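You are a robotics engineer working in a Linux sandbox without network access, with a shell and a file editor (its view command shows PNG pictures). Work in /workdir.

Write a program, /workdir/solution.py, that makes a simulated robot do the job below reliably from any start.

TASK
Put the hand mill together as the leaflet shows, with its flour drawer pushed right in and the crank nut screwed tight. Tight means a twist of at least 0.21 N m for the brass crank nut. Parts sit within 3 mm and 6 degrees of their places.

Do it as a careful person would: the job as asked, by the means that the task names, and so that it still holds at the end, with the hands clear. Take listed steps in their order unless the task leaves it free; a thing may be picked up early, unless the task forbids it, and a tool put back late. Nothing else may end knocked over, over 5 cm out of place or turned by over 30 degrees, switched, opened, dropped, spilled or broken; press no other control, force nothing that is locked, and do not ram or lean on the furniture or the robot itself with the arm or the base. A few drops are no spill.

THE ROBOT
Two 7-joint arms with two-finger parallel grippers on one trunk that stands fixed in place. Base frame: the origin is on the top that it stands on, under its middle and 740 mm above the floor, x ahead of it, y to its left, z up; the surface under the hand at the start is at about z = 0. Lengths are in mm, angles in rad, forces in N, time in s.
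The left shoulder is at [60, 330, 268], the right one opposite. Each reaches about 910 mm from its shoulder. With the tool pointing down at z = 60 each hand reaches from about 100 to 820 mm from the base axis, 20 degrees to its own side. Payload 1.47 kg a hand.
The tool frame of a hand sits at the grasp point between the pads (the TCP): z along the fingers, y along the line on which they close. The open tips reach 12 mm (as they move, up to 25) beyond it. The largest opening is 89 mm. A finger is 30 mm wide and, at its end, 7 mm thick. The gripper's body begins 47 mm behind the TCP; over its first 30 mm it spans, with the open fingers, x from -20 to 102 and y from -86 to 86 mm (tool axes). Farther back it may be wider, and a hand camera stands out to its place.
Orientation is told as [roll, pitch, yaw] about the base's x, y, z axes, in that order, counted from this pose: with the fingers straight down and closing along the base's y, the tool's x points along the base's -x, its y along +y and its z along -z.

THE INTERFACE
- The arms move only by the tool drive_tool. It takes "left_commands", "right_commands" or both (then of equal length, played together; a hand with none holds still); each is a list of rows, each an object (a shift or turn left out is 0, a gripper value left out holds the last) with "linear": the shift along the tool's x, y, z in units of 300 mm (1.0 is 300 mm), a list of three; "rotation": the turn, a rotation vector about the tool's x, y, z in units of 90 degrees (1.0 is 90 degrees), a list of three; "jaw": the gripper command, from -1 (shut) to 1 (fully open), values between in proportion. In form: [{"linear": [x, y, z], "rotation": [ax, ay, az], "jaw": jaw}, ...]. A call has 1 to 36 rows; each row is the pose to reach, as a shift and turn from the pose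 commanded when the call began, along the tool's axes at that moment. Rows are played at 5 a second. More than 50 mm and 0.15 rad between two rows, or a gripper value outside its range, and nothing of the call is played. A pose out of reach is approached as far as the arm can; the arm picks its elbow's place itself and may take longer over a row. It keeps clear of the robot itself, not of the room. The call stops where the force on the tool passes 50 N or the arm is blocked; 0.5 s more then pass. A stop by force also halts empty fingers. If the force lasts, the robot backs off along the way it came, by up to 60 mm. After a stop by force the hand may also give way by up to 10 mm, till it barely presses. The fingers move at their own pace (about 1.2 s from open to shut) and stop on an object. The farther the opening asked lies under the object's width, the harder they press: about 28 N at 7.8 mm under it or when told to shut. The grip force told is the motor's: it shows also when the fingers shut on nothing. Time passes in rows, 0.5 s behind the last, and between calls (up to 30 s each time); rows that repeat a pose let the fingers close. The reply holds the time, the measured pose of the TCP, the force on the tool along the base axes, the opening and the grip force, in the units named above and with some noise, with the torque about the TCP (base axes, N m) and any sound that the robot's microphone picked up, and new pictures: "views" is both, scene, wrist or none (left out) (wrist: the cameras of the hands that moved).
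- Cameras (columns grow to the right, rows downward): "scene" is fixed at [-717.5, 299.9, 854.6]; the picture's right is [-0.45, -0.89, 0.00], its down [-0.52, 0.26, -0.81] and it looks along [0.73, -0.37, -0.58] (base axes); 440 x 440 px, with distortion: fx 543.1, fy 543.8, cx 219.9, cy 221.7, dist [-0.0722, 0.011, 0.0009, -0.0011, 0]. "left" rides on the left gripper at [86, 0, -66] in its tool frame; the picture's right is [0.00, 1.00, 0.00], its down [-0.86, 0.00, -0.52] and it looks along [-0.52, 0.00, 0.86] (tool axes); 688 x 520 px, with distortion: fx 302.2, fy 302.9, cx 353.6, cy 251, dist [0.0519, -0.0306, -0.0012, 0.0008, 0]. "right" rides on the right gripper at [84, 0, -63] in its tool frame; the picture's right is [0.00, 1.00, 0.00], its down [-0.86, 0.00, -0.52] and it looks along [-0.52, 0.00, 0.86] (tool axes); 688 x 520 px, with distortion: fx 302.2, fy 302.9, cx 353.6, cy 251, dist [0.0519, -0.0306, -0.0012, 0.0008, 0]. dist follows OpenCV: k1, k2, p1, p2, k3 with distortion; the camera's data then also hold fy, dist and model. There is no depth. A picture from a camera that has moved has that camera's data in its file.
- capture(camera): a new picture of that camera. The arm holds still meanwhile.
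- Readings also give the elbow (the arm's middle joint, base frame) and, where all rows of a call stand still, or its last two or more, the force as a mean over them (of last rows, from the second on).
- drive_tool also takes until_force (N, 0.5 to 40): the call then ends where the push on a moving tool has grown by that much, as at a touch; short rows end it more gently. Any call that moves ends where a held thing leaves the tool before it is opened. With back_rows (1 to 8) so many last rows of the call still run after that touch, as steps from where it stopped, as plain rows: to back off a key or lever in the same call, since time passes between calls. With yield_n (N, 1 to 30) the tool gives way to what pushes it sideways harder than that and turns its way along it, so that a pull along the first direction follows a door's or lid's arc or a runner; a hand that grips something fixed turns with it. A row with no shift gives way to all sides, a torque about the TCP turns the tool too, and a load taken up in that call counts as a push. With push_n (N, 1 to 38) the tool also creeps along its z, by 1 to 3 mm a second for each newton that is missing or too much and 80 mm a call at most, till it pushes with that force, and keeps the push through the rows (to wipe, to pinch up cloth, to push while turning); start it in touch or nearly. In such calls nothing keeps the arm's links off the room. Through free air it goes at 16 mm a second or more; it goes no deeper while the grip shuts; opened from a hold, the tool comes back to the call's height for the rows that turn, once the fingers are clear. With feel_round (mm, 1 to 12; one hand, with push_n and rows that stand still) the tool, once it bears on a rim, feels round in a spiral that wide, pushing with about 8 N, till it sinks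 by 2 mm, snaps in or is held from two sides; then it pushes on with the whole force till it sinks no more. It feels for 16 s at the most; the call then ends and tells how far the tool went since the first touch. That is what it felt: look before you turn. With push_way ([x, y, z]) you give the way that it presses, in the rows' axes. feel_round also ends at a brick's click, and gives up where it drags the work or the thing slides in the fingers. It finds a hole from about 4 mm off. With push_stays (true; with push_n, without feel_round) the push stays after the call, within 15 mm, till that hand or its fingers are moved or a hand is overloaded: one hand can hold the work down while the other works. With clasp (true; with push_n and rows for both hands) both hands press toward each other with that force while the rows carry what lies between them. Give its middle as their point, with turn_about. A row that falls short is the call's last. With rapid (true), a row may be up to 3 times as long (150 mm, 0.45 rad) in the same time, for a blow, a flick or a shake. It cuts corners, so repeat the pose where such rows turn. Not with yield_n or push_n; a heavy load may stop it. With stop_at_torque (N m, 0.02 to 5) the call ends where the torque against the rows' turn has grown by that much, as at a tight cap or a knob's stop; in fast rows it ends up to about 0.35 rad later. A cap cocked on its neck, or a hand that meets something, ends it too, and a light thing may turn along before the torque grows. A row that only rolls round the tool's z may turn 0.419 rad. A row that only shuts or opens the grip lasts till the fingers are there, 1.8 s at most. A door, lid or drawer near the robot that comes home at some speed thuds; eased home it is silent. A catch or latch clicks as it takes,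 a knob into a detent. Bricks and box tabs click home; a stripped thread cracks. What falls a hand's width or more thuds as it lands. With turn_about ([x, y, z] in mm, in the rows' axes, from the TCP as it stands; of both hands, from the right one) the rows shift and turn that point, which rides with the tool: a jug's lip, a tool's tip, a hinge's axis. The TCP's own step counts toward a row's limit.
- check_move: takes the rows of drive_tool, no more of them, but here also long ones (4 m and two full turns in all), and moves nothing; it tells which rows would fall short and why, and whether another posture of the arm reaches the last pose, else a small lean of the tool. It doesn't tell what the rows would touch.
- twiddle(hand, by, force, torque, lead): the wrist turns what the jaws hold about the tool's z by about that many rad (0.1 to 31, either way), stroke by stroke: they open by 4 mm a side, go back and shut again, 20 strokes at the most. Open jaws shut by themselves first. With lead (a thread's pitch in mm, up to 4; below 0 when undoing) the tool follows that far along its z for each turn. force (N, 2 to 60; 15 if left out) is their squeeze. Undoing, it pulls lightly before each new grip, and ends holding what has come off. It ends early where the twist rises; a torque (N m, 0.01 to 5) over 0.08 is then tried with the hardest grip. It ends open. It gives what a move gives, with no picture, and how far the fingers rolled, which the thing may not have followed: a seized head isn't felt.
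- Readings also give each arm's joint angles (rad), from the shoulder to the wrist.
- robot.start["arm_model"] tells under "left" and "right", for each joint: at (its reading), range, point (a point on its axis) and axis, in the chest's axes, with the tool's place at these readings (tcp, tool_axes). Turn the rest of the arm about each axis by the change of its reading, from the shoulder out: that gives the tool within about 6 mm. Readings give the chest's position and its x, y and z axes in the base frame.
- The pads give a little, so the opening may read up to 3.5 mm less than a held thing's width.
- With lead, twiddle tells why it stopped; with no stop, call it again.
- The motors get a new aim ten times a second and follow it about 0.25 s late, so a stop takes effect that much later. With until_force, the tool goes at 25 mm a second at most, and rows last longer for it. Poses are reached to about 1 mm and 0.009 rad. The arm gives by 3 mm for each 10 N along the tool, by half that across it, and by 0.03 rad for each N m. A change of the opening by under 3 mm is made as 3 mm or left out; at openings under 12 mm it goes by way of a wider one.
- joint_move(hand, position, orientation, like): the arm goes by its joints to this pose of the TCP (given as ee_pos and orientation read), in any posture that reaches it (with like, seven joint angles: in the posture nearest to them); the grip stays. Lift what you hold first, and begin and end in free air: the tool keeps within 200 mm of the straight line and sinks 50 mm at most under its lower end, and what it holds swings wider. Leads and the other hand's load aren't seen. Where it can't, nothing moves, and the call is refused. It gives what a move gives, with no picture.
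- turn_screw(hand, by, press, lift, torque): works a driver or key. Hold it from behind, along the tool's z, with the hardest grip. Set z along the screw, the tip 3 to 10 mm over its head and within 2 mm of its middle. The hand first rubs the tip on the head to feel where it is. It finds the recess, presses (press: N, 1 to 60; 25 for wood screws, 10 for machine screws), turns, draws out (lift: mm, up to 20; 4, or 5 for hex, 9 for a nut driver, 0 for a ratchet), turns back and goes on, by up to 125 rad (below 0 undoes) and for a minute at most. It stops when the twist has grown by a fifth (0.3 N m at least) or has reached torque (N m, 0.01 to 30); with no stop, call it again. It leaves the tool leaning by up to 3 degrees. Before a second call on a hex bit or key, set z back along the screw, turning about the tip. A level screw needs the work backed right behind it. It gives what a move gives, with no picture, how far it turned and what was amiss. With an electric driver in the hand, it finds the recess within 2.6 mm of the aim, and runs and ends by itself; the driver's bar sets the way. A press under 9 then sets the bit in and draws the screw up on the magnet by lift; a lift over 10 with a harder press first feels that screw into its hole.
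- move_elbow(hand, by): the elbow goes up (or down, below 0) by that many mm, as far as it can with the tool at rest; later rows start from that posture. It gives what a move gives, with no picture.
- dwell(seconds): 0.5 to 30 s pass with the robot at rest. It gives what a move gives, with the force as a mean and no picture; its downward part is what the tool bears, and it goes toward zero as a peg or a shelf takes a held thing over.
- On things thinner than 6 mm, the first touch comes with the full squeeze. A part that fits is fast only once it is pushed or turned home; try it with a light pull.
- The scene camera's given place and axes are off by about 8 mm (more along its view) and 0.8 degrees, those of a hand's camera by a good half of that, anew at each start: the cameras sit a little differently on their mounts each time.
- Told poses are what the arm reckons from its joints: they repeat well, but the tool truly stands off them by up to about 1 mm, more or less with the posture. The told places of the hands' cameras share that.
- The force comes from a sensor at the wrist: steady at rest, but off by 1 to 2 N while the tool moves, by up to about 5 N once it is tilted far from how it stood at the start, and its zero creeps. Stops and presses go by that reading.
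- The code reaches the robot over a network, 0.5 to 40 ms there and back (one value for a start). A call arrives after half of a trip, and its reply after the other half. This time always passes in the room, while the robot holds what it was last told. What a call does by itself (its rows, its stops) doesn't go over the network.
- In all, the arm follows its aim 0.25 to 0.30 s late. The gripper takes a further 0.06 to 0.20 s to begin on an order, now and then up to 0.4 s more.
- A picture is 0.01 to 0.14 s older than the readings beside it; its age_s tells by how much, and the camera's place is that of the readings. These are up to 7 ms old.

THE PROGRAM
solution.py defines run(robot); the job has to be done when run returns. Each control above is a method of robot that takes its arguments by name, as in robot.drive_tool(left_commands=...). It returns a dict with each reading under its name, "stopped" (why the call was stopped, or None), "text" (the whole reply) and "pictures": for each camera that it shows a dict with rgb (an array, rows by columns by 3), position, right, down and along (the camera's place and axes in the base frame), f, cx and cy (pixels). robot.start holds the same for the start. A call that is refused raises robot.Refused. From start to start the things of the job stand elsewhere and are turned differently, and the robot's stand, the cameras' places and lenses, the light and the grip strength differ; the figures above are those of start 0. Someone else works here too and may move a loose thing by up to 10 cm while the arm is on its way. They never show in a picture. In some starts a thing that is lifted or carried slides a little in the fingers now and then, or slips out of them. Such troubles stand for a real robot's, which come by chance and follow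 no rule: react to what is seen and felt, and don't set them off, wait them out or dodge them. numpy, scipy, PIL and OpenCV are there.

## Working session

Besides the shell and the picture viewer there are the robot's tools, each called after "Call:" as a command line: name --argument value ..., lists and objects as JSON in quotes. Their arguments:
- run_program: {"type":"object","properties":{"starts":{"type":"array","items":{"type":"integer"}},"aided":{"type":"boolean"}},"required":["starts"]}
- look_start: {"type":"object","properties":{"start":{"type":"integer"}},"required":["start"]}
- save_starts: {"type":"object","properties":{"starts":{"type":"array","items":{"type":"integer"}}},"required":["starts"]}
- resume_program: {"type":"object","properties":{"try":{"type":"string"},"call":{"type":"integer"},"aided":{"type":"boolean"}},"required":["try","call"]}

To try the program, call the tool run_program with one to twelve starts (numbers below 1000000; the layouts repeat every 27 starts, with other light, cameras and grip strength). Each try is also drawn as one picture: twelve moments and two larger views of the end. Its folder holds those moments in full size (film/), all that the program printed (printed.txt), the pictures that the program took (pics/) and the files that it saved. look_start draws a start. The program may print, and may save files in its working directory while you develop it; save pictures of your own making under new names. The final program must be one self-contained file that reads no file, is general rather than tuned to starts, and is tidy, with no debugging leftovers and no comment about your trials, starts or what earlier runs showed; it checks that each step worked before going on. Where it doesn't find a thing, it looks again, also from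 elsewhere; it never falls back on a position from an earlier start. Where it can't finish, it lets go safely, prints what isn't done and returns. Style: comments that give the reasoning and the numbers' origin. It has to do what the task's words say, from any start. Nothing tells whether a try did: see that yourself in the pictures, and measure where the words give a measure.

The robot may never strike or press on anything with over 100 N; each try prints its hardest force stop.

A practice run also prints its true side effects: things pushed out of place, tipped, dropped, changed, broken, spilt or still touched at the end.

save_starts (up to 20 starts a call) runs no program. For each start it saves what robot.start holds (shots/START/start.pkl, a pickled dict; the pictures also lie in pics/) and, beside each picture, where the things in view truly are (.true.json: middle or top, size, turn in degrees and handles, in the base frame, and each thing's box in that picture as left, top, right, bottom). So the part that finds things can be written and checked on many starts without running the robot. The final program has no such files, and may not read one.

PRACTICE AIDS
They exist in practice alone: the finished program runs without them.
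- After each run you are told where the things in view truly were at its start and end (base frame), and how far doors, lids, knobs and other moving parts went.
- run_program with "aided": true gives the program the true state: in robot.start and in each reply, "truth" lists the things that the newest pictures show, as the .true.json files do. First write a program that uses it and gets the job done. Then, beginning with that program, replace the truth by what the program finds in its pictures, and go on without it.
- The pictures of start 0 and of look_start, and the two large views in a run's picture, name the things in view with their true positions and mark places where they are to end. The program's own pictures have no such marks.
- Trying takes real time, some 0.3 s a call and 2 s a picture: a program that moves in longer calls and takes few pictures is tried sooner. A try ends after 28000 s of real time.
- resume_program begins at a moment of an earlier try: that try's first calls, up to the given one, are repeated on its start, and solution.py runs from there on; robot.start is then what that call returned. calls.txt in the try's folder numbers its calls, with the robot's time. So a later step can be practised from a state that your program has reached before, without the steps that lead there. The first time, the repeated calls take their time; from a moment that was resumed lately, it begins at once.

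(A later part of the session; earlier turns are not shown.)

Call:
run_program --starts '[17,18,19,22,23,24]' --aided true

```text
start 17: the program ran to its end; ended at 288 s after 145 calls; force stops 0; side effects: none; picture: runs/022_start17/film.png
truly, at the start (base frame, mm): hand mill base middle [268.0, -250.0, 49.0], turned -46.0 degrees; flour drawer middle [203.0, -93.0, 20.0], turned -96.0 degrees; grey bed stone middle [591.0, -158.0, 12.0], turned 41.0 degrees; beige runner stone middle [424.0, -361.0, 20.0], turned -93.0 degrees; stone casing middle [372.0, -9.0, 33.0], turned 36.0 degrees; mill cover middle [155.0, 36.0, 14.0], turned -143.0 degrees; blue hopper middle [430.0, -166.0, 30.0], turned 106.0 degrees; drive shaft middle [675.0, -360.0, 80.0], turned -6.0 degrees; mill crank middle [347.0, 181.0, 23.0], turned -33.0 degrees; brass crank nut middle [577.0, -262.0, 9.0], turned -180.0 degrees; mill leaflet middle [654.0, 12.0, 133.0], turned -46.0 degrees; shaft holder middle [675.0, -360.0, 20.0], turned -6.0 degrees
truly, at the end (base frame, mm): hand mill base middle [268.0, -250.0, 49.0], turned -46.0 degrees; flour drawer middle [210.0, -305.0, 35.0], turned -46.0 degrees; grey bed stone middle [591.0, -158.0, 12.0], turned 41.0 degrees; beige runner stone middle [424.0, -361.0, 20.0], turned -93.0 degrees; stone casing middle [372.0, -9.0, 33.0], turned 36.0 degrees; mill cover middle [155.0, 36.0, 14.0], turned -143.0 degrees; blue hopper middle [430.0, -166.0, 30.0], turned 106.0 degrees; drive shaft middle [675.0, -360.0, 80.0], turned -6.0 degrees; mill crank middle [347.0, 181.0, 23.0], turned -33.0 degrees; brass crank nut middle [577.0, -262.0, 9.0], turned -180.0 degrees
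TROUBLE drawer the right hand was held up on its way
TROUBLE drawer the right hand was held up on its way
TROUBLE drawer the right hand was held up on its way
TROUBLE drawer the right hand was held up on its way
TROUBLE drawer the right hand was held up on its way
Not done: drawer, bed stone, runner stone, casing, cover, hopper, shaft, crank, nut (the right hand was held up on its way).
cpu 45 calls 145 pics 32

start 18: the program ran to its end; ended at 782 s after 342 calls; force stops 0; side effects: none; picture: runs/022_start18/film.png
truly, at the start (base frame, mm): hand mill base middle [320.0, -251.0, 49.0], turned -101.0 degrees; flour drawer middle [168.0, -77.0, 20.0], turned 140.0 degrees; grey bed stone middle [491.0, -363.0, 12.0], turned 158.0 degrees; beige runner stone middle [302.0, -426.0, 20.0], turned -129.0 degrees; stone casing middle [289.0, 229.0, 33.0], turned 180.0 degrees; mill cover middle [454.0, 19.0, 14.0], turned 99.0 degrees; blue hopper middle [113.0, -454.0, 30.0], turned -165.0 degrees; drive shaft middle [424.0, -499.0, 80.0], turned -60.0 degrees; mill crank middle [562.0, 163.0, 23.0], turned 167.0 degrees; brass crank nut middle [235.0, -532.0, 9.0], turned -152.0 degrees; mill leaflet middle [663.0, -181.0, 133.0], turned -91.0 degrees
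truly, at the end (base frame, mm): hand mill base middle [320.0, -251.0, 49.0], turned -101.0 degrees; flour drawer middle [290.0, -247.0, 35.0], turned -101.0 degrees; stone casing middle [339.0, -255.0, 95.0], turned 124.0 degrees; mill cover middle [339.0, -255.0, 135.0], turned 44.0 degrees; blue hopper middle [339.0, -255.0, 164.0], turned -176.0 degrees; drive shaft middle [339.0, -255.0, 182.0], turned 80.0 degrees; mill crank middle [338.0, -259.0, 251.0], turned -100.0 degrees; brass crank nut middle [339.0, -255.0, 248.0], turned -123.0 degrees
cpu 43 calls 342 pics 66

start 19: the program ran to its end; ended at 768 s after 363 calls; force stops 0; side effects: none; picture: runs/022_start19/film.png
truly, at the start (base frame, mm): hand mill base middle [366.0, -189.0, 49.0], turned -49.0 degrees; flour drawer middle [142.0, -232.0, 20.0], turned -45.0 degrees; grey bed stone middle [392.0, -399.0, 12.0], turned 134.0 degrees; beige runner stone middle [457.0, -333.0, 20.0], turned -145.0 degrees; stone casing middle [275.0, -2.0, 33.0], turned -93.0 degrees; blue hopper middle [547.0, -247.0, 30.0], turned 155.0 degrees; drive shaft middle [722.0, -302.0, 80.0], turned -70.0 degrees; mill crank middle [224.0, 112.0, 23.0], turned -147.0 degrees; brass crank nut middle [607.0, -393.0, 9.0], turned 174.0 degrees; mill leaflet middle [587.0, 24.0, 133.0], turned -44.0 degrees
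truly, at the end (base frame, mm): hand mill base middle [366.0, -189.0, 49.0], turned -49.0 degrees; flour drawer middle [344.0, -210.0, 35.0], turned -49.0 degrees; grey bed stone middle [381.0, -176.0, 74.0], turned 132.0 degrees; beige runner stone middle [382.0, -176.0, 106.0], turned -137.0 degrees; stone casing middle [381.0, -177.0, 95.0], turned -120.0 degrees; mill cover middle [381.0, -176.0, 135.0], turned -59.0 degrees; blue hopper middle [382.0, -177.0, 164.0], turned -169.0 degrees; drive shaft middle [382.0, -177.0, 182.0], turned -50.0 degrees; mill crank middle [385.0, -181.0, 251.0], turned -50.0 degrees; brass crank nut middle [382.0, -177.0, 248.0], turned 155.0 degrees
cpu 52 calls 363 pics 75

start 22: the program ran to its end; ended at 1508 s after 724 calls; force stops 0; side effects: none; picture: runs/022_start22/film.png
truly, at the start (base frame, mm): hand mill base middle [402.0, -122.0, 49.0], turned -68.0 degrees; flour drawer middle [180.0, 76.0, 20.0], turned -145.0 degrees; grey bed stone middle [219.0, -411.0, 12.0], turned 168.0 degrees; beige runner stone middle [98.0, -100.0, 20.0], turned -102.0 degrees; stone casing middle [467.0, 82.0, 33.0], turned 32.0 degrees; mill cover middle [330.0, 225.0, 14.0], turned -159.0 degrees; blue hopper middle [240.0, -301.0, 30.0], turned 104.0 degrees; drive shaft middle [459.0, -398.0, 80.0], turned -104.0 degrees; mill crank middle [541.0, 268.0, 23.0], turned 86.0 degrees; brass crank nut middle [348.0, -356.0, 9.0], turned -82.0 degrees; shaft holder middle [459.0, -398.0, 20.0], turned -104.0 degrees; mill leaflet middle [656.0, -100.0, 133.0], turned -87.0 degrees
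truly, at the end (base frame, mm): hand mill base middle [402.0, -122.0, 49.0], turned -68.0 degrees; flour drawer middle [374.0, -134.0, 35.0], turned -68.0 degrees; stone casing middle [420.0, -114.0, 95.0], turned -58.0 degrees; mill cover middle [421.0, -114.0, 135.0], turned -68.0 degrees; blue hopper middle [420.0, -114.0, 164.0], turned 44.0 degrees; drive shaft middle [420.0, -114.0, 182.0], turned -94.0 degrees; mill crank middle [421.0, -108.0, 251.0], turned 82.0 degrees; brass crank nut middle [421.0, -112.0, 249.0], turned 99.0 degrees
TROUBLE cover the cover slipped out of the fingers
TROUBLE ->  cover [325. 231.   0.] err (array([-0.4,  0.7, -0.5]), 'tilt', 0, 0) call 156
TROUBLE cover the cover slipped out of the fingers
TROUBLE ->  cover [314. 230.   0.] err (array([-0.3,  1.1, -0.5]), 'tilt', 0, 0) call 173
TROUBLE cover the fingers did not close on the cover
TROUBLE ->  cover [234. 269.   0.] err (array([-0.9,  1.1, -0.5]), 'tilt', 0, 0) call 190
TROUBLE nut the nut slipped out of the fingers
TROUBLE ->  nut [ 233. -346.    0.] err (array([ 3.8,  1. , -0.5]), 'tilt', 0, 180) call 330
TROUBLE nut the crank does not turn
TROUBLE nut the crank does not turn
TROUBLE nut the crank does not turn
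TROUBLE nut the crank does not turn
TROUBLE nut the crank does not turn
Not done: nut (the crank does not turn).
cpu 79 calls 724 pics 157

start 23: the program ran to its end; ended at 749 s after 352 calls; force stops 0; side effects: none; picture: runs/022_start23/film.png
truly, at the start (base frame, mm): hand mill base middle [345.0, -119.0, 49.0], turned -168.0 degrees; flour drawer middle [171.0, 31.0, 20.0], turned -22.0 degrees; grey bed stone middle [252.0, -361.0, 12.0], turned -101.0 degrees; beige runner stone middle [148.0, -108.0, 20.0], turned -33.0 degrees; stone casing middle [454.0, 118.0, 33.0], turned 141.0 degrees; mill cover middle [172.0, 161.0, 14.0], turned -84.0 degrees; blue hopper middle [501.0, -303.0, 30.0], turned -103.0 degrees; drive shaft middle [519.0, -426.0, 80.0], turned -64.0 degrees; mill crank middle [491.0, 266.0, 23.0], turned -137.0 degrees; brass crank nut middle [307.0, -433.0, 9.0], turned -142.0 degrees; mill leaflet middle [675.0, -43.0, 133.0], turned -90.0 degrees
truly, at the end (base frame, mm): hand mill base middle [345.0, -119.0, 49.0], turned -168.0 degrees; flour drawer middle [339.0, -90.0, 35.0], turned -168.0 degrees; stone casing middle [349.0, -138.0, 95.0], turned 153.0 degrees; mill cover middle [349.0, -138.0, 135.0], turned -5.0 degrees; blue hopper middle [348.0, -138.0, 164.0], turned -90.0 degrees; drive shaft middle [348.0, -139.0, 182.0], turned 104.0 degrees; mill crank middle [344.0, -139.0, 251.0], turned -166.0 degrees; brass crank nut middle [348.0, -139.0, 248.0], turned -97.0 degrees
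TROUBLE nut the base is not where it was
TROUBLE ->  base [ 349. -138.    0.] err (array([-0.4,  1. ,  0. ]), 'tilt', 0, 0) call 272
cpu 53 calls 352 pics 71

start 24: the program did not end by itself; ended at 19 s after 16 calls; force stops 0; side effects: none; picture: runs/022_start24/film.png
truly, at the start (base frame, mm): hand mill base middle [429.0, -153.0, 49.0], turned 79.0 degrees; flour drawer middle [210.0, -76.0, 20.0], turned -128.0 degrees; grey bed stone middle [444.0, -475.0, 12.0], turned 137.0 degrees; beige runner stone middle [272.0, -349.0, 20.0], turned 152.0 degrees; stone casing middle [335.0, 24.0, 33.0], turned -155.0 degrees; mill cover middle [122.0, 154.0, 14.0], turned -123.0 degrees; blue hopper middle [652.0, -243.0, 30.0], turned 44.0 degrees; drive shaft middle [718.0, -339.0, 80.0], turned -68.0 degrees; mill crank middle [294.0, 175.0, 23.0], turned 28.0 degrees; brass crank nut middle [514.0, -299.0, 9.0], turned -86.0 degrees; mill leaflet middle [619.0, 44.0, 133.0], turned -45.0 degrees
truly, at the end (base frame, mm): hand mill base middle [429.0, -153.0, 49.0], turned 79.0 degrees; flour drawer middle [210.0, -76.0, 20.0], turned -128.0 degrees; grey bed stone middle [444.0, -475.0, 12.0], turned 137.0 degrees; beige runner stone middle [272.0, -349.0, 20.0], turned 152.0 degrees; stone casing middle [335.0, 24.0, 33.0], turned -155.0 degrees; mill cover middle [122.0, 154.0, 14.0], turned -123.0 degrees; blue hopper middle [652.0, -243.0, 30.0], turned 44.0 degrees; drive shaft middle [718.0, -339.0, 80.0], turned -68.0 degrees; mill crank middle [294.0, 175.0, 23.0], turned 28.0 degrees; brass crank nut middle [514.0, -299.0, 9.0], turned -86.0 degrees; mill leaflet middle [619.0, 44.0, 133.0], turned -45.0 degrees
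```

```bash
cd /workdir; ls; ls dev dev/src; wc -l dev/src/*.py; cat dev/build.sh; cat dev/tr.sh; ls runs | tail -30
```

```text
__pycache__
dev
pics
runs
shots
solution.py
start0
dev:
build.sh
bundle.pkl
bundle.py
col.npy
common.py
data.py
ddata.py
e1.py
e2.py
e3.py
e4.py
evid.py
hook_aid.py
hook_log.py
hook_survey.py
k0.py
kin0.py
lay.py
lay.txt
lay0.png
lay1.png
lg.py
mont.py
p0.txt
p1.txt
plot.py
rect.py
scenes0.png
scenes1.png
scenes2.png
sim.py
sph.py
sph2.py
src
src_v1
src_v2
src_v3
src_v4
t_8.py
t_a.py
t_b.py
t_cal.py
t_cam.py
t_col.py
t_col2.py
t_d.py
t_d1.py
t_d2.py
t_d3.py
t_d4.py
t_f.py
t_fing.py
t_h.py
t_p2.py
t_p3.py
t_p4.py
t_path.py
t_path2.py
t_plan.py
t_prep.py
t_s1.py
t_top.py
t_wall.py
t_x.py
t_z.py
tr.sh
tri.py
truthmap.py
v.png
v2.png
xlib.py

dev/src:
00_head.py
10_kin.py
20_parts.py
22_mill.py
30_view.py
32_fit.py
34_find.py
40_move.py
50_room.py
55_plan.py
60_job.py
   168 dev/src/00_head.py
   135 dev/src/10_kin.py
   116 dev/src/20_parts.py
    73 dev/src/22_mill.py
   128 dev/src/30_view.py
   132 dev/src/32_fit.py
    90 dev/src/34_find.py
   368 dev/src/40_move.py
   268 dev/src/50_room.py
   158 dev/src/55_plan.py
   667 dev/src/60_job.py
  2303 total
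#!/bin/bash
# build.sh [hook files...]
cd /workdir; cat dev/src/*.py > solution.py
for h in "$@"; do cat dev/hook_$h.py >> solution.py; done
python3 -m py_compile solution.py && wc -l solution.py
#!/bin/bash
# tr.sh RUN:START [regex]  : comment lines, stops and push texts
d=$(ls -d /workdir/runs/*${1/:/_start}); grep -E "${2:-^#|stopped|TEXT|Error|Trouble}" $d/trace.txt | sed -E "s/right joints allow[^|]*//; s/left joints allow[^|]*//; s/ +/ /g; s/the commanded pose[^{]*//; s/play<straight<//; s/\{'until_force': [0-9.]+\}//" | cut -c1-${3:-210}
015_start16
015_start9
016_start9
017_start9
018_start13
018_start2
018_start7
019_start0
019_start1
019_start11
019_start12
019_start15
019_start3
019_start4
019_start6
019_start8
020_start14
020_start2
021_start17
021_start18
021_start19
021_start20
021_start22
021_start23
022_start17
022_start18
022_start19
022_start22
022_start23
022_start24
```

```bash
cd /workdir; cat dev/src/00_head.py dev/src/10_kin.py dev/src/20_parts.py
```

```text
"""Puts the hand mill together as its leaflet shows.

Lengths are in mm, angles in rad, forces in N; a pose is a 4 x 4 matrix in the base frame.
"""
import copy
from collections import namedtuple
from itertools import islice, product

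import cv2
import numpy as np
from scipy.linalg import block_diag
from scipy.sparse.csgraph import dijkstra
from scipy.spatial import ConvexHull
from scipy.spatial.distance import cdist
from scipy.spatial.transform import Rotation


class Trouble(Exception):
    """A step did not work out; the text says what was seen or felt."""

    def __init__(self, text, lost=None):
        """lost: a thing that may not be where it was taken to be."""
        super().__init__(text)
        self.lost = lost


# ---------------------------------------------------------------------------------------------
# Poses and solids
# ---------------------------------------------------------------------------------------------

def axis_turn(angle, i, j):
    """Rotation matrices that turn axis i toward axis j."""
    angle = np.asarray(angle, float)
    turn = np.zeros(angle.shape + (3, 3))
    turn[..., 3 - i - j, 3 - i - j] = 1
    turn[..., i, i] = turn[..., j, j] = np.cos(angle)
    turn[..., j, i] = np.sin(angle)
    turn[..., i, j] = -np.sin(angle)
    return turn


def rot_z(angle):
    return axis_turn(angle, 0, 1)


def rot_y(angle):
    return axis_turn(angle, 2, 0)


def first(option):
    return option[0]


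def wrap(angle, period=2 * np.pi):
    return (angle + period / 2) % period - period / 2


def pose_of(place=(0, 0, 0), turn=np.eye(3)):
    pose = np.eye(4)
    pose[:3, :3], pose[:3, 3] = turn, place
    return pose


def upright(x=0.0, y=0.0, z=0.0, yaw=0.0):
    return pose_of((x, y, z), rot_z(yaw))


def raised(pose, by):
    return upright(z=by) @ pose


def inverse(pose):
    return pose_of(-pose[:3, :3].T @ pose[:3, 3], pose[:3, :3].T)


def carried(pose, points):
    """Points in a pose's axes, told in the axes outside; with many poses, once for each."""
    if pose.ndim > 2:
        return points @ pose[:, :3, :3].transpose(0, 2, 1) + pose[:, None, :3, 3]
    return points @ pose[:3, :3].T + pose[:3, 3]


def small_move(six):
    """The pose made of a shift and a rotation vector."""
    return pose_of(six[:3], Rotation.from_rotvec(six[3:]).as_matrix())


def six_of(pose):
    return np.r_[pose[:3, 3], Rotation.from_matrix(pose[:3, :3]).as_rotvec()]


def yaw_of(pose):
    return np.arctan2(pose[1, 0] - pose[0, 1], pose[0, 0] + pose[1, 1])


def tilt_of(pose):
    return np.arccos(min(1.0, abs(pose[2, 2])))


def apart(a, b):
    return np.linalg.norm(a[:3, 3] - b[:3, 3])


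def is_near(a, b, distance, angle):
    return apart(a, b) < distance and np.linalg.norm(six_of(inverse(a) @ b)[3:]) < angle


# The tool's axes at orientation [0, 0, 0]: fingers down, closing along y.
DOWN = pose_of(turn=np.diag([-1.0, 1.0, -1.0]))


def block(x0, x1, y0, y1, z0, z1):
    """A solid is its pose and (half length, half width, half height, radius of its corners)."""
    return (upright((x0 + x1) / 2, (y0 + y1) / 2, (z0 + z1) / 2),
            np.array([(x1 - x0) / 2, (y1 - y0) / 2, (z1 - z0) / 2, 0.0]))


def drum(radius, z0, z1, x=0.0, y=0.0):
    return upright(x, y, (z0 + z1) / 2), np.array([0.0, 0.0, (z1 - z0) / 2, radius])


def placed(pose, solids):
    return [(pose @ own, size) for own, size in solids]


class Solids:
    """Solids stacked in arrays, for testing many points or rays at once."""

    def __init__(self, solids):
        poses = np.array([pose for pose, _ in solids])
        self.size = np.array([size for _, size in solids], np.float32)
        self.axes = poses[:, :3, :3].transpose(1, 2, 0).reshape(3, -1).astype(np.float32)
        self.offset = np.einsum("mi,mij->jm", poses[:, :3, 3], poses[:, :3, :3]).astype(np.float32)

    def local(self, points):
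        """x, y and z of each point in each solid's own axes."""
        flat = points.reshape(-1, 3).astype(np.float32) @ self.axes
        return np.moveaxis(flat.reshape(points.shape[:-1] + self.offset.shape) - self.offset, -2, 0)

    def outside_outline(self, x, y):
        u, v = np.abs(x) - self.size[:, 0], np.abs(y) - self.size[:, 1]
        return self.box_distance(u, v) - self.size[:, 3]

    @staticmethod
    def box_distance(u, v):
        a, b = np.maximum(u, 0), np.maximum(v, 0)
        return np.sqrt(a * a + b * b) + np.minimum(np.maximum(u, v), 0)

    def distance(self, points):
        x, y, z = self.local(points)
        return self.box_distance(self.outside_outline(x, y), np.abs(z) - self.size[:, 2])

    def hide(self, points, eye):
        """Which points lie behind a solid. The first 3 mm of a ray are left out, so that a
        solid does not hide its own edges; the rest has to miss each outline by 0.3 mm."""
        way = eye - points
        way /= np.linalg.norm(way, axis=1, keepdims=True)
        start = self.local(points + 3 * way)
        step = self.local(eye)[:, None] - start
        with np.errstate(divide="ignore", invalid="ignore"):
            ends = (np.array([-1, 1])[:, None, None] * self.size[:, 2] - start[2]) / step[2]
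            nearest = -(start[:2] * step[:2]).sum(0) / (step[:2] ** 2).sum(0)
        enter, leave = np.maximum(ends.min(0), 0), np.minimum(ends.max(0), 1)
        # Only the stretch of the ray near the solid needs testing.
        span = (self.size[:, :2].sum(1) + 1) / np.maximum(np.hypot(step[0], step[1]), 1)
        along = np.clip(nearest + np.linspace(-1, 1, 21)[:, None, None] * span, enter, leave)
        gap = self.outside_outline(start[0] + along * step[0], start[1] + along * step[1]).min(0)
        return ((enter < leave) & (gap < 0.3)).any(1)


# ---------------------------------------------------------------------------------------------
# The arms' build
# ---------------------------------------------------------------------------------------------
# From robot.start["arm_model"] with all joints turned to zero: the arm then points straight up,
# its joints turn about z, y, z, y, z, y, z, and the left arm is the right one's mirror image.
# Joint angles in this file count the right arm's way for both.
UPPER_ARM = np.array([52.5, 0.0, 293.0])
FOREARM = np.array([-77.5, 0.0, 342.5])
WRIST_TO_TCP = np.array([-76.0, 0.0, 246.8])
FLANGE_TO_TOOL = np.diag([-1.0, -1.0, 1.0])
STRETCHED = np.arctan2(52.5, 293.0) + np.arctan2(77.5, 342.5)  # the elbow's angle at full reach


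def beads(link, start, end, radius, count):
    """A row of spheres (link, x, y, z, radius) in a link's axes."""
    return [(link, *centre, radius) for centre in np.linspace(start, end, count)]


# The links as spheres, fitted to their outlines in pictures. The housings of elbow and wrist
# are covered on both sides.
LINKS = np.array(
    beads(0, (0, 0, -235), (0, 0, -85), 52, 5) + beads(0, (0, -10, -45), (0, -15, 0), 53, 2)
    + beads(1, (0, 72, 0), (0, 72, 135), 52, 4) + beads(1, (0, 10, 140), (0, 0, 190), 50, 2)
    + beads(2, (-52, 0, -60), (-45, -55, -45), 50, 2) + beads(2, (0, -60, 0), (0, 0, 0), 50, 2)
    + beads(3, (0, 60, 0), (-77, 60, 100), 48, 3) + beads(3, (-77, 10, 120), (-77, 0, 175), 46, 2)
    + beads(4, (0, 0, -125), (0, 0, -70), 43, 2) + beads(4, (0, -35, -10), (0, 35, -10), 45, 2)
    + beads(5, (-35, 0, 0), (-76, 0, -5), 47, 2) + beads(5, (-76, 0, 40), (-76, 0, 80), 43, 2))

# The mast between the arms, triangulated from pictures: foot, bracket, leaning pole and head.
MAST = [drum(52, 0, 60), block(-105, 68, -32, 32, 60, 122), block(-200, -80, -65, 65, 770, 890),
        (pose_of((-88, 0, 430), rot_y(-0.253)), drum(26, -345, 345)[1])]


def finger_reach(opening):
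    """How far the tips stand beyond the TCP: they swing on 55 mm links, 12 when open, 25 at most."""
    return np.sqrt(55.0 ** 2 - (opening / 2 - 8.9) ** 2) - 30.0


def hand_spheres(opening):
    """Fingers, knuckles, body, plug, cable box and camera as (x, y, z, radius) in tool axes."""
    tip, pad = finger_reach(opening), opening / 2
    half = [(x, pad + 3.5, tip - 4, 4) for x in (-11, -4, 4, 11)]
    half += [(x, pad + 6.5, tip - back, 7) for x in (-9, 0, 9) for back in (14, 27, 40)]
    half += [(0, pad + 14, tip - 58, 15), (0, pad + 30, tip - 77, 15), (0, pad / 2 + 40, -80, 14)]
    half += [(0, 12, -70, 23), (0, 34, -70, 23), (0, 24, -100, 30), (0, 18, -135, 35),
             (0, 42, -165, 14)]
    middle = [(87, 0, -71, 21), (92, 0, -88, 21), (68, 0, -103, 11), (48, 0, -119, 11),
              (-38, 0, -98, 22), (-38, 0, -114, 22)]
    return np.array(half + [(x, -y, z, r) for x, y, z, r in half] + middle, float)


class Build:
    """One arm's kinematics."""

    def __init__(self, name, start):
        model = start["arm_model"][name]
        self.name = name
        self.shoulder = np.add(start["chest position"], model["point"][0])
        self.mirror = np.sign(model["axis"][0][2])
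        self.signs = np.array([self.mirror, 1] * 3 + [self.mirror])
        self.low, self.high = np.sort(np.array(model["range"]) * self.signs[:, None], axis=1).T

    def frames(self, q):
        """Origins and axes of the seven links, the last one being the tool's."""
        axes, turn = [], np.eye(3)
        for joint in range(7):
            turn = turn @ (rot_y if joint % 2 else rot_z)(q[..., joint])
            axes.append(turn)
        axes[6] = axes[6] @ FLANGE_TO_TOOL
        shoulder = self.shoulder + 0 * q[..., :3]
        elbow = shoulder + axes[2] @ UPPER_ARM
        wrist = elbow + axes[3] @ FOREARM
        tcp = wrist + axes[5] @ WRIST_TO_TCP
        return (np.stack([shoulder, shoulder, elbow, elbow, wrist, wrist, tcp], -2),
                np.stack(axes, -3))

    def tool_at(self, q):
        origins, axes = self.frames(q)
        return pose_of(origins[6], axes[6])

    def spheres(self, q, hand):
        """Centres and radii of the links' spheres, followed by those of the hand."""
        origins, axes = self.frames(q)
        link = np.r_[LINKS[:, 0].astype(int), np.full(len(hand), 6)]
        own = np.r_[LINKS[:, 1:4] * [1, self.mirror, 1], hand[:, :3]]
        centres = origins[..., link, :] + np.einsum("...nij,nj->...ni", axes[..., link, :, :], own)
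        return centres, np.r_[LINKS[:, 4], hand[:, 3]]

    def postures(self, tool):
        """All postures that reach a pose, for a fine row of angles of the last joint.

        That angle fixes the wrist; its distance from the shoulder fixes the elbow's angle; the
        forearm has to stand square to the sixth axis (two ways); the shoulder follows (two ways).
        """
        q7 = np.linspace(self.low[6], self.high[6], 161)
        link6 = tool[:3, :3] @ FLANGE_TO_TOOL @ rot_z(-q7)
        x6, z6 = link6[..., 0], link6[..., 2]
        span = tool[:3, 3] - link6 @ WRIST_TO_TCP - self.shoulder
        upper, fore = np.linalg.norm(UPPER_ARM), np.linalg.norm(FOREARM)
        bend = ((span ** 2).sum(1) - upper ** 2 - fore ** 2) / (2 * upper * fore)
        q4 = STRETCHED + np.arccos(np.clip(bend, -1, 1))
        span4 = rot_y(-q4) @ UPPER_ARM + FOREARM
        a, b = (span * z6).sum(1), -(span * x6).sum(1)
        lean = span4[:, 2] / np.hypot(a, b)
        found = []
        for side in (1, -1):
            q6 = wrap(np.arctan2(b, a) + side * np.arccos(np.clip(lean, -1, 1)))
            cos6, sin6 = np.cos(q6)[:, None], np.sin(q6)[:, None]
            z4, x5 = z6 * cos6 - x6 * sin6, z6 * sin6 + x6 * cos6
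            x4 = (span - span4[:, 2:] * z4) / span4[:, :1]
            y4 = np.cross(z4, x4)
            q5 = np.arctan2((x5 * y4).sum(1), (x5 * x4).sum(1))
            link3 = np.stack([x4, y4, z4], -1) @ rot_y(-q4)
            for flip in (1, -1):
                q = np.stack([np.arctan2(flip * link3[:, 1, 2], flip * link3[:, 0, 2]),
                              flip * np.arccos(np.clip(link3[:, 2, 2], -1, 1)),
                              np.arctan2(flip * link3[:, 2, 1], -flip * link3[:, 2, 0]),
                              q4, q5, q6, q7], -1)
                found.append(q[(np.abs(bend) < 1) & (np.abs(lean) < 1)])
        q = np.concatenate(found)
        return q[(self.room_to_limits(q).min(1) > 0.08) & (q[:, 3] > STRETCHED + 0.12)]

    def room_to_limits(self, q):
        return np.minimum(q - self.low, self.high - q)

    def strain(self, q):
        """How awkward postures are: joints near their ends, the elbow swung out of the upright
        plane, the wrist bent backward, or the arm near a posture where it loses a direction."""
        ends = (np.maximum(0.45 - self.room_to_limits(q), 0) ** 2).sum(-1)
        swung = 0.25 * q[..., 2] ** 2 + 0.15 * np.minimum(np.abs(q[..., 4]), 2) ** 2
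        singular = (np.maximum(0.4 - np.abs(q[..., 5]), 0) ** 2
                    + np.maximum(STRETCHED + 0.5 - q[..., 3], 0) ** 2)
        return 20 * ends + swung + 15 * singular + 2.0 * (q[..., 5] < 0) + 0.02 * q[..., 6] ** 2


# ---------------------------------------------------------------------------------------------
# Describing things
# ---------------------------------------------------------------------------------------------
# An edge is a row of marks: place (3), the way out of the material (3), the way along (3),
# side and step. side: some edges show well only where the wall at them faces away from the camera
# (FAR) or toward it (NEAR). step: 1 where the picture gets brighter going out, -1 darker, 0 either.
ANY, FAR, NEAR = 0, -1, 1
TABLE, OAK, SAND, WALNUT, STONE, IRON, BRASS, BLUE, PAPER, STEEL, HOLE = range(11)


def circle(radius, z, side=ANY, step=0, x=0.0, y=0.0):
    """A negative radius is a hole's."""
    angles = np.linspace(0, 2 * np.pi, 4 * int(3 + abs(radius) / 3), endpoint=False)
    out = rot_z(angles)[..., 0]
    return np.c_[out * abs(radius) + (x, y, z), out * np.sign(radius), rot_z(angles)[..., 1],
                 np.tile([side, step], (len(out), 1))]


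def line(start, end, out, side=ANY, step=0):
    length = np.linalg.norm(np.subtract(end, start))
    count = 4 + int(length / 6)
    # The ends are left out: corners are rounded.
    places = np.linspace(start, end, 2 * count + 3)[2:-2:2]
    return np.c_[places, np.tile([*out, *np.subtract(end, start) / length, side, step], (count, 1))]


def rectangle(x0, x1, y0, y1, z, side=ANY, step=0, hole=False, sides=range(4)):
    """sides: 0 lies at y0, 1 at x1, 2 at y1, 3 at x0."""
    corners = np.array([(x0, y0, z), (x1, y0, z), (x1, y1, z), (x0, y1, z), (x0, y0, z)], float)
    outs = np.array([(0, -1, 0), (1, 0, 0), (0, 1, 0), (-1, 0, 0)]) * (-1 if hole else 1)
    return np.concatenate([line(corners[k], corners[k + 1], outs[k], side, step) for k in sides])


def square(width, z, side=ANY, step=0):
    """A negative width is a hole's."""
    half = abs(width) / 2
    return rectangle(-half, half, -half, half, z, side, step, hole=width < 0)


class Thing:
    """Something on the table: its shape, and where it is known to be."""

    def __init__(self, name, pieces, edges, symmetry=1, margin=2.0):
        """pieces: (material, solid); a HOLE is cut out of the pieces before it.
        symmetry: how many turns about z look alike; 0 for a round thing."""
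        self.name, self.pieces = name, pieces
        self.edges = np.concatenate(edges)
        self.symmetry, self.margin = symmetry, margin
        self.height = max(pose[2, 3] + size[2] for pose, size in self.solids)
        self.pose = None  # in the base frame, while it stands
        self.in_hand = None  # in the tool's axes, while it is held
        self.rest = None  # how it lies, if it has toppled

    @property
    def solids(self):
        return [solid for material, solid in self.pieces if material != HOLE]

    @property
    def held(self):
        return self.in_hand is not None

    @property
    def level(self):
        """In its own axes, a frame on the ground under it with z straight up."""
        return inverse(self.rest.pose) if self.rest else np.eye(4)

    @property
    def on_table(self):
        return (self.pose @ self.level)[2, 3] < 4

    def settle(self):
        """On the table, its height and tilt are known better than pictures tell them."""
        ground = self.pose @ self.level
        self.pose = upright(*ground[:2, 3], 0, yaw_of(ground)) @ inverse(self.level)

    def move(self, by):
        """by: a pose in the thing's own axes."""
        if self.held:
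            self.in_hand = self.in_hand @ by
        else:
            self.pose = self.pose @ by

    def take_in(self, part):
        """Makes a part, where it stands, a piece of this thing."""
        own = inverse(self.pose) @ part.pose
        edges = part.edges.copy()
        edges[:, :9] = (edges[:, :9].reshape(-1, 3) @ own[:3, :3].T).reshape(-1, 9)
        edges[:, :3] += own[:3, 3]
        self.edges = np.r_[self.edges, edges]
        self.pieces = self.pieces + [(material, *placed(own, [solid])) for material, solid in part.pieces]

    def grains(self, spacing):
        """Points that fill the thing, and the material at each."""
        corners = outline_points(self.solids)
        axes = [np.arange(low + 0.6, high, spacing) for low, high in zip(corners.min(0), corners.max(0))]
        points = np.stack(np.meshgrid(*axes), -1).reshape(-1, 3)
        materials = np.full(len(points), HOLE)
        for material, solid in self.pieces:
            materials[Solids([solid]).distance(points)[:, 0] <= 0] = material
        return points[materials != HOLE], materials[materials != HOLE]


def open_fingers():
    """The outline that the open fingers show to their hand's camera, in tool axes."""
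    edges = []
    for side in (1, -1):
        pad, back = 44.75 * side, 51.6 * side
        edges += [line((-13, pad, 11.65), (13, pad, 11.65), (0, -side, 0), step=1),
                  line((-15.2, pad, 10), (-15.2, pad, -26), (0, -side, 0), step=1),
                  line((14.5, 47 * side, 11.5), (14.5, back, 11.5), (0, 0, 1), step=1),
                  line((15.35, back, 10), (15.35, back, -3), (0, side, 0), step=1)]
    fingers = Thing("fingers", [(IRON, drum(1, 0, 1))], edges)
    fingers.in_hand = np.eye(4)
    return fingers
```

```bash
cd /workdir; cat dev/src/22_mill.py dev/src/30_view.py
```

```text
# The leaflet is an A3 sheet that leans at 60.6 degrees; this is the middle of its lower edge.
SHEET = pose_of((0, -96.5, 0), axis_turn(np.radians(60.6), 1, 2))


IN_HOLDER = upright(z=8)  # the shaft's pose in its holder


def mill_things():
    """The mill's parts and what else stands on the table, as measured in close-up pictures.

    Each has its origin at its foot, on the mill's axis; the drawer's lies at the foot of its
    front's inner face. The base's and the drawer's fronts look along -y, the crank's knob along x.
    """
    return {thing.name: thing for thing in [
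        Thing("base",
              [(IRON, block(-75, 75, -115, 75, 0, 14)), (OAK, block(-65, 65, -70, 65, 14, 62)),
               (IRON, drum(49, 62, 70)), (HOLE, drum(42.4, 62, 71)),
               (STEEL, block(-10, 10, -10, 10, 62, 84)), (STEEL, drum(5, 84, 98))],
              [rectangle(-74.6, 74.6, -114.6, 74.6, 13.2, FAR, 1),
               rectangle(-64.8, 64.8, -69.8, 64.8, 61, ANY, -1),
               circle(48.8, 69.4, FAR, 1), circle(48.9, 62.2, NEAR, 1), circle(-42.4, 67.4, FAR, 1)],
              margin=1.5),
        Thing("drawer",
              [(OAK, block(-28, 28, 0, 70, 0, 30)), (HOLE, block(-24, 24, 4, 66, 4, 31)),
               (WALNUT, block(-31, 31, -8, 0, 0, 39)), (WALNUT, block(-9.5, 9.5, -30, -8, 10, 29))],
              [rectangle(-27.9, 27.9, 0, 69.9, 30.2, FAR, -1, sides=(1, 2, 3)),
               rectangle(-27.5, 27.5, 0, 69.5, 0, NEAR, sides=(1, 2, 3)),
               rectangle(-24.2, 24.2, 3.9, 66, 30.5, FAR, -1, hole=True),
               rectangle(-30.7, 30.7, -7.8, -0.1, 38.6, FAR),
               line((-31, -7.5, 0), (31, -7.5, 0), (0, -1, 0), NEAR)]
              + [line((31 * side, -7, 0), (31 * side, -7, 39), (side, 0, 0), FAR) for side in (1, -1)]),
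        Thing("bed stone", [(STONE, drum(29, 0, 24)), (HOLE, block(-10, 10, -10, 10, -1, 25))],
              [circle(28.9, 23.3), circle(28.9, 0, NEAR), square(-19.9, 23.8, ANY, -1)], symmetry=4),
        Thing("runner stone", [(SAND, drum(29, 0, 24)), (STEEL, drum(12.3, 24, 40)), (HOLE, drum(7, -1, 41))],
              [circle(29, 22.9, ANY, -1), circle(28.9, 0, NEAR), circle(12.1, 39.5, ANY, -1),
               square(-14, 39.5, FAR, -1)]
              + [circle(-3.4, 23.3, ANY, -1, x, y) for x, y in ((16, 0), (0, 16), (-16, 0), (0, -16))], symmetry=4),
        Thing("casing", [(OAK, drum(42, 0, 66)), (HOLE, drum(33, -1, 67))],
              [circle(42, 65.5, ANY, -1), circle(-32.9, 63.9, FAR, -1), circle(41.7, 0, NEAR)], symmetry=0),
        Thing("cover",
              [(WALNUT, drum(31, 0, 7)), (WALNUT, drum(42, 7, 15)), (WALNUT, drum(27, 15, 27)),
               (HOLE, drum(19.6, -1, 28))],
              [circle(41.9, 14.3, FAR), circle(41.8, 6.9, NEAR), circle(26.7, 26.1, NEAR, -1),
               circle(-19.6, 25.3, ANY, -1)], symmetry=0),
        Thing("hopper",
              [(BLUE, drum(18, 0, 14)), (BLUE, drum(26, 14, 24)), (BLUE, drum(35, 24, 35)),
               (BLUE, drum(43.5, 35, 60)), (HOLE, drum(40, 42, 61)),
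               (BRASS, drum(11.2, 42, 60)), (HOLE, drum(7.3, -1, 61))],
              [circle(43.6, 59.7, FAR), circle(43.7, 42.5, NEAR), circle(-40.5, 59.6, ANY, -1),
               circle(11.4, 59.5, ANY, -1), circle(-9.2, 59.9, FAR, -1), circle(-7.3, 57.7, NEAR, -1)], symmetry=0),
        Thing("holder", [(WALNUT, block(-40, 40, -40, 40, 0, 8)), (WALNUT, drum(15, 8, 40)), (HOLE, drum(8, 8, 41))],
              [square(79.7, 7.1, FAR), square(80, 0.4, NEAR)], symmetry=4),
        Thing("shaft", [(STEEL, drum(7.2, 0, 121)), (STEEL, drum(5, 121, 144))], [circle(3, 143.4, ANY, -1)], symmetry=4),
        Thing("crank",
              [(IRON, block(-55, 76, -8, 8, 0, 5)), (IRON, drum(12.5, 0, 12)), (IRON, drum(17.5, 0, 15, x=-55)),
               (WALNUT, drum(11, 5, 42, x=70)), (WALNUT, drum(8, 42, 46, x=70))],
              [circle(12.5, 11.1, FAR), circle(12.2, 0.2, NEAR, 1), square(-10.6, 11.8),
               circle(17.8, 13.1, FAR, 1, x=-55), circle(16, 0.2, NEAR, 1, x=-55),
               circle(11, 39.4, x=70),
               rectangle(13, 58, -8, 8, 4.8, FAR, 1, sides=(0, 2)),
               rectangle(13, 58, -8, 8, 0.5, NEAR, 1, sides=(0, 2)),
               rectangle(-36, -13, -8, 8, 4.8, FAR, 1, sides=(0, 2))]),
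        Thing("nut", [(BRASS, drum(14.7, 0, 17)), (HOLE, drum(4, -1, 18))],
              [circle(14.8, 16.8, ANY, -1), circle(14.6, 4.7, NEAR), circle(-4, 16.4, ANY, -1)], symmetry=0),
        Thing("leaflet",
              [(PAPER, *placed(SHEET, [block(-210, 210, 0, 305, -7, 3)])),
               (PAPER, block(-210, 210, -96, 97, 0, 2)), (PAPER, block(-135, 135, 35, 90, 0, 220))],
              [rectangle(-210, 210, -96, 97, 2, ANY, -1, sides=(0, 1, 3)),
               line((-210, -96, 2), (-210, 53, 265), (-1, 0, 0), ANY, -1),
               line((210, -96, 2), (210, 53, 265), (1, 0, 0), ANY, -1)], margin=4),
    ]}


# ---------------------------------------------------------------------------------------------
# Pictures
# ---------------------------------------------------------------------------------------------
# A colour is told against the table's in the same picture, which takes out light and colour cast,
# as logarithms: brightness, red over green, blue over green. For each material, as measured in
# pictures: its colour in full light, that in shade, and how far its hue may stray from between them.
COLOURS = {TABLE: ((0.35, 0.08, 0.02), (-0.7, -0.03, -0.03), 0.07),
           OAK: ((0.55, 0.48, -0.24), (-0.7, 0.66, -0.5), 0.07),
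           SAND: ((0.5, 0.44, -0.15), (-0.5, 0.5, -0.22), 0.06),
           WALNUT: ((0.0, 0.6, -0.14), (-1.1, 0.88, -0.52), 0.08),
           STONE: ((0.3, 0.41, 0.0), (-0.3, 0.4, -0.02), 0.06),
           IRON: ((-0.4, 0.39, 0.03), (-1.4, 0.36, 0.0), 0.08),
           BRASS: ((0.55, 0.44, -0.45), (-0.1, 0.6, -0.87), 0.13),
           BLUE: ((-0.4, 0.15, 0.38), (-1.0, -0.3, 0.58), 0.2),
           PAPER: ((0.8, 0.4, 0.02), (0.1, 0.42, -0.02), 0.07),
           STEEL: ((0.7, 0.4, 0.01), (-0.3, 0.3, 0.0), 0.07)}


def told_pose(picture):
    axes = np.array([picture["right"], picture["down"], picture["along"]]).T
    return pose_of(picture["position"], Rotation.from_matrix(axes).as_matrix())


class View:
    """One picture, with its camera and with the robot's own parts that stand in it."""

    def __init__(self, picture, tool, mount, robot_spheres):
        """mount: the camera's error (shift, rotation vector), shared by all its pictures."""
        self.rgb = np.asarray(picture["rgb"], np.float32)
        self.smooth = cv2.GaussianBlur(self.rgb, (0, 0), 0.7)
        self.tool = tool
        self.told = told_pose(picture)
        self.mount = mount
        self.focal = np.array([picture["f"], picture.get("fy", picture["f"])])
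        self.middle = np.array([picture["cx"], picture["cy"]])
        self.distortion = picture.get("dist", np.zeros(5))
        self.robot_spheres = robot_spheres
        self.draw_robot()
        red, green, blue = cv2.split(self.smooth)
        # The table is the only large thing in the room that is blue-green.
        self.table = ((green > 1.15 * red + 3) & (blue > red + 2) & (green > 0.9 * blue)
                      & (green > 25))
        self.likenesses = {}

    def likeness(self, material):
        """For each pixel, from 0 to 1, how much it looks like a material."""
        if material not in self.likenesses:
            table = np.median(self.smooth[self.table], axis=0) if self.table.any() else 100
            red, green, blue = cv2.split(np.log((self.smooth + 8) / np.float32(table + 8)))
            lit, shaded, stray = COLOURS[material]
            scale = np.float32([3.5, 1, 1]) * np.float32(stray)
            colour = (cv2.merge([(red + green + blue) / 3, red - green, blue - green]) - np.float32(lit)) / scale
            way = np.float32(np.subtract(shaded, lit)) / scale
            off = colour - (colour @ way / (way @ way)).clip(0, 1)[..., None] * way
            self.likenesses[material] = 1 / (1 + (off ** 2).sum(-1) ** 2)
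        return self.likenesses[material]

    @property
    def pose(self):
        return self.told @ small_move(self.mount)

    def pixels_of(self, local):
        """Pixels of points in the camera's axes; far off the picture for those out of sight."""
        depth = np.maximum(local[..., 2], 1e-3)
        x, y = local[..., 0] / depth, local[..., 1] / depth
        r2 = x * x + y * y
        k1, k2, p1, p2, k3 = self.distortion
        gain = 1 + r2 * (k1 + r2 * (k2 + r2 * k3))
        bent = np.stack([x * gain + 2 * p1 * x * y + p2 * (r2 + 2 * x * x),
                         y * gain + p1 * (r2 + 2 * y * y) + 2 * p2 * x * y], -1)
        # Beyond the picture's corners (r2 = 2.1) the lens's polynomial folds back.
        return np.where(r2[..., None] < 2.3, bent * self.focal + self.middle, -1000.0)

    def project(self, points):
        return self.pixels_of(carried(inverse(self.pose), points))

    @staticmethod
    def sample(image, pixels, border=cv2.BORDER_CONSTANT):
        grid = pixels.reshape(len(pixels), -1, 2).astype(np.float32)
        values = cv2.remap(image, grid, None, cv2.INTER_LINEAR, borderMode=border)
        return values.reshape(pixels.shape[:-1] + image.shape[2:])

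    def draw_robot(self):
        """For each pixel, how far the robot's own parts let the camera see."""
        self.sight = np.full(self.rgb.shape[:2], 1e4, np.float32)
        centres, radii = self.robot_spheres
        local = carried(inverse(self.pose), centres)
        distance = np.linalg.norm(local, axis=1)
        angles = np.linspace(0, 2 * np.pi, 14, endpoint=False)[:, None]
        for k in np.argsort(-distance):
            radius = radii[k] + 2.5
            if local[k, 2] > 10 and distance[k] > radius + 25:
                u = np.cross(local[k], [0.01, 1, 0])
                v = np.cross(local[k], u)
                rim = np.cos(angles) * u / np.linalg.norm(u) + np.sin(angles) * v / np.linalg.norm(v)
                rim = local[k] + rim * radius / np.sqrt(1 - (radius / distance[k]) ** 2)
                pixels = rim[:, :2] / np.maximum(rim[:, 2:], 5) * self.focal + self.middle
                cv2.fillConvexPoly(self.sight, cv2.convexHull(pixels.round().astype(np.int32)),
                                   float(distance[k] - radius))
        cv2.rectangle(self.sight, (0, 0), (self.rgb.shape[1] - 1, self.rgb.shape[0] - 1), 0, 7)

    def shows(self, points, pixels):
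        """Which points lie in the picture and not behind the robot."""
        nearest = self.sample(self.sight, np.round(pixels))
        return nearest > np.linalg.norm(points - self.pose[:3, 3], axis=-1)


def grid_points(xs, ys, z):
    return np.stack(np.broadcast_arrays(xs[:, None], ys, float(z)), -1)


def seen_table(views):
    """Points (x, y) at which the pictures show bare table."""
    xs, ys = np.arange(-300, 1300, 6.0), np.arange(-1200, 1200, 6.0)
    points = grid_points(xs, ys, 0)
    table = np.zeros(points.shape[:2], np.uint8)
    for view in views:
        # At a flat angle a small error of the camera moves a point far.
        eye = view.pose[:3, 3]
        steep = np.linalg.norm(points - eye, axis=-1) < 2.2 * eye[2]
        table |= steep & (view.sample(np.float32(view.table), view.project(points)) > 0.9)
    table = cv2.morphologyEx(table, cv2.MORPH_OPEN, np.ones((7, 7), np.uint8))
    # Gaps that things and arms leave are bridged; stray green in the room is left out.
    _, patches = cv2.connectedComponents(cv2.dilate(table, np.ones((13, 13), np.uint8)))
    main = np.bincount(patches[table > 0], minlength=1).argmax()
    return points[(table > 0) & (patches == main), :2]
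```

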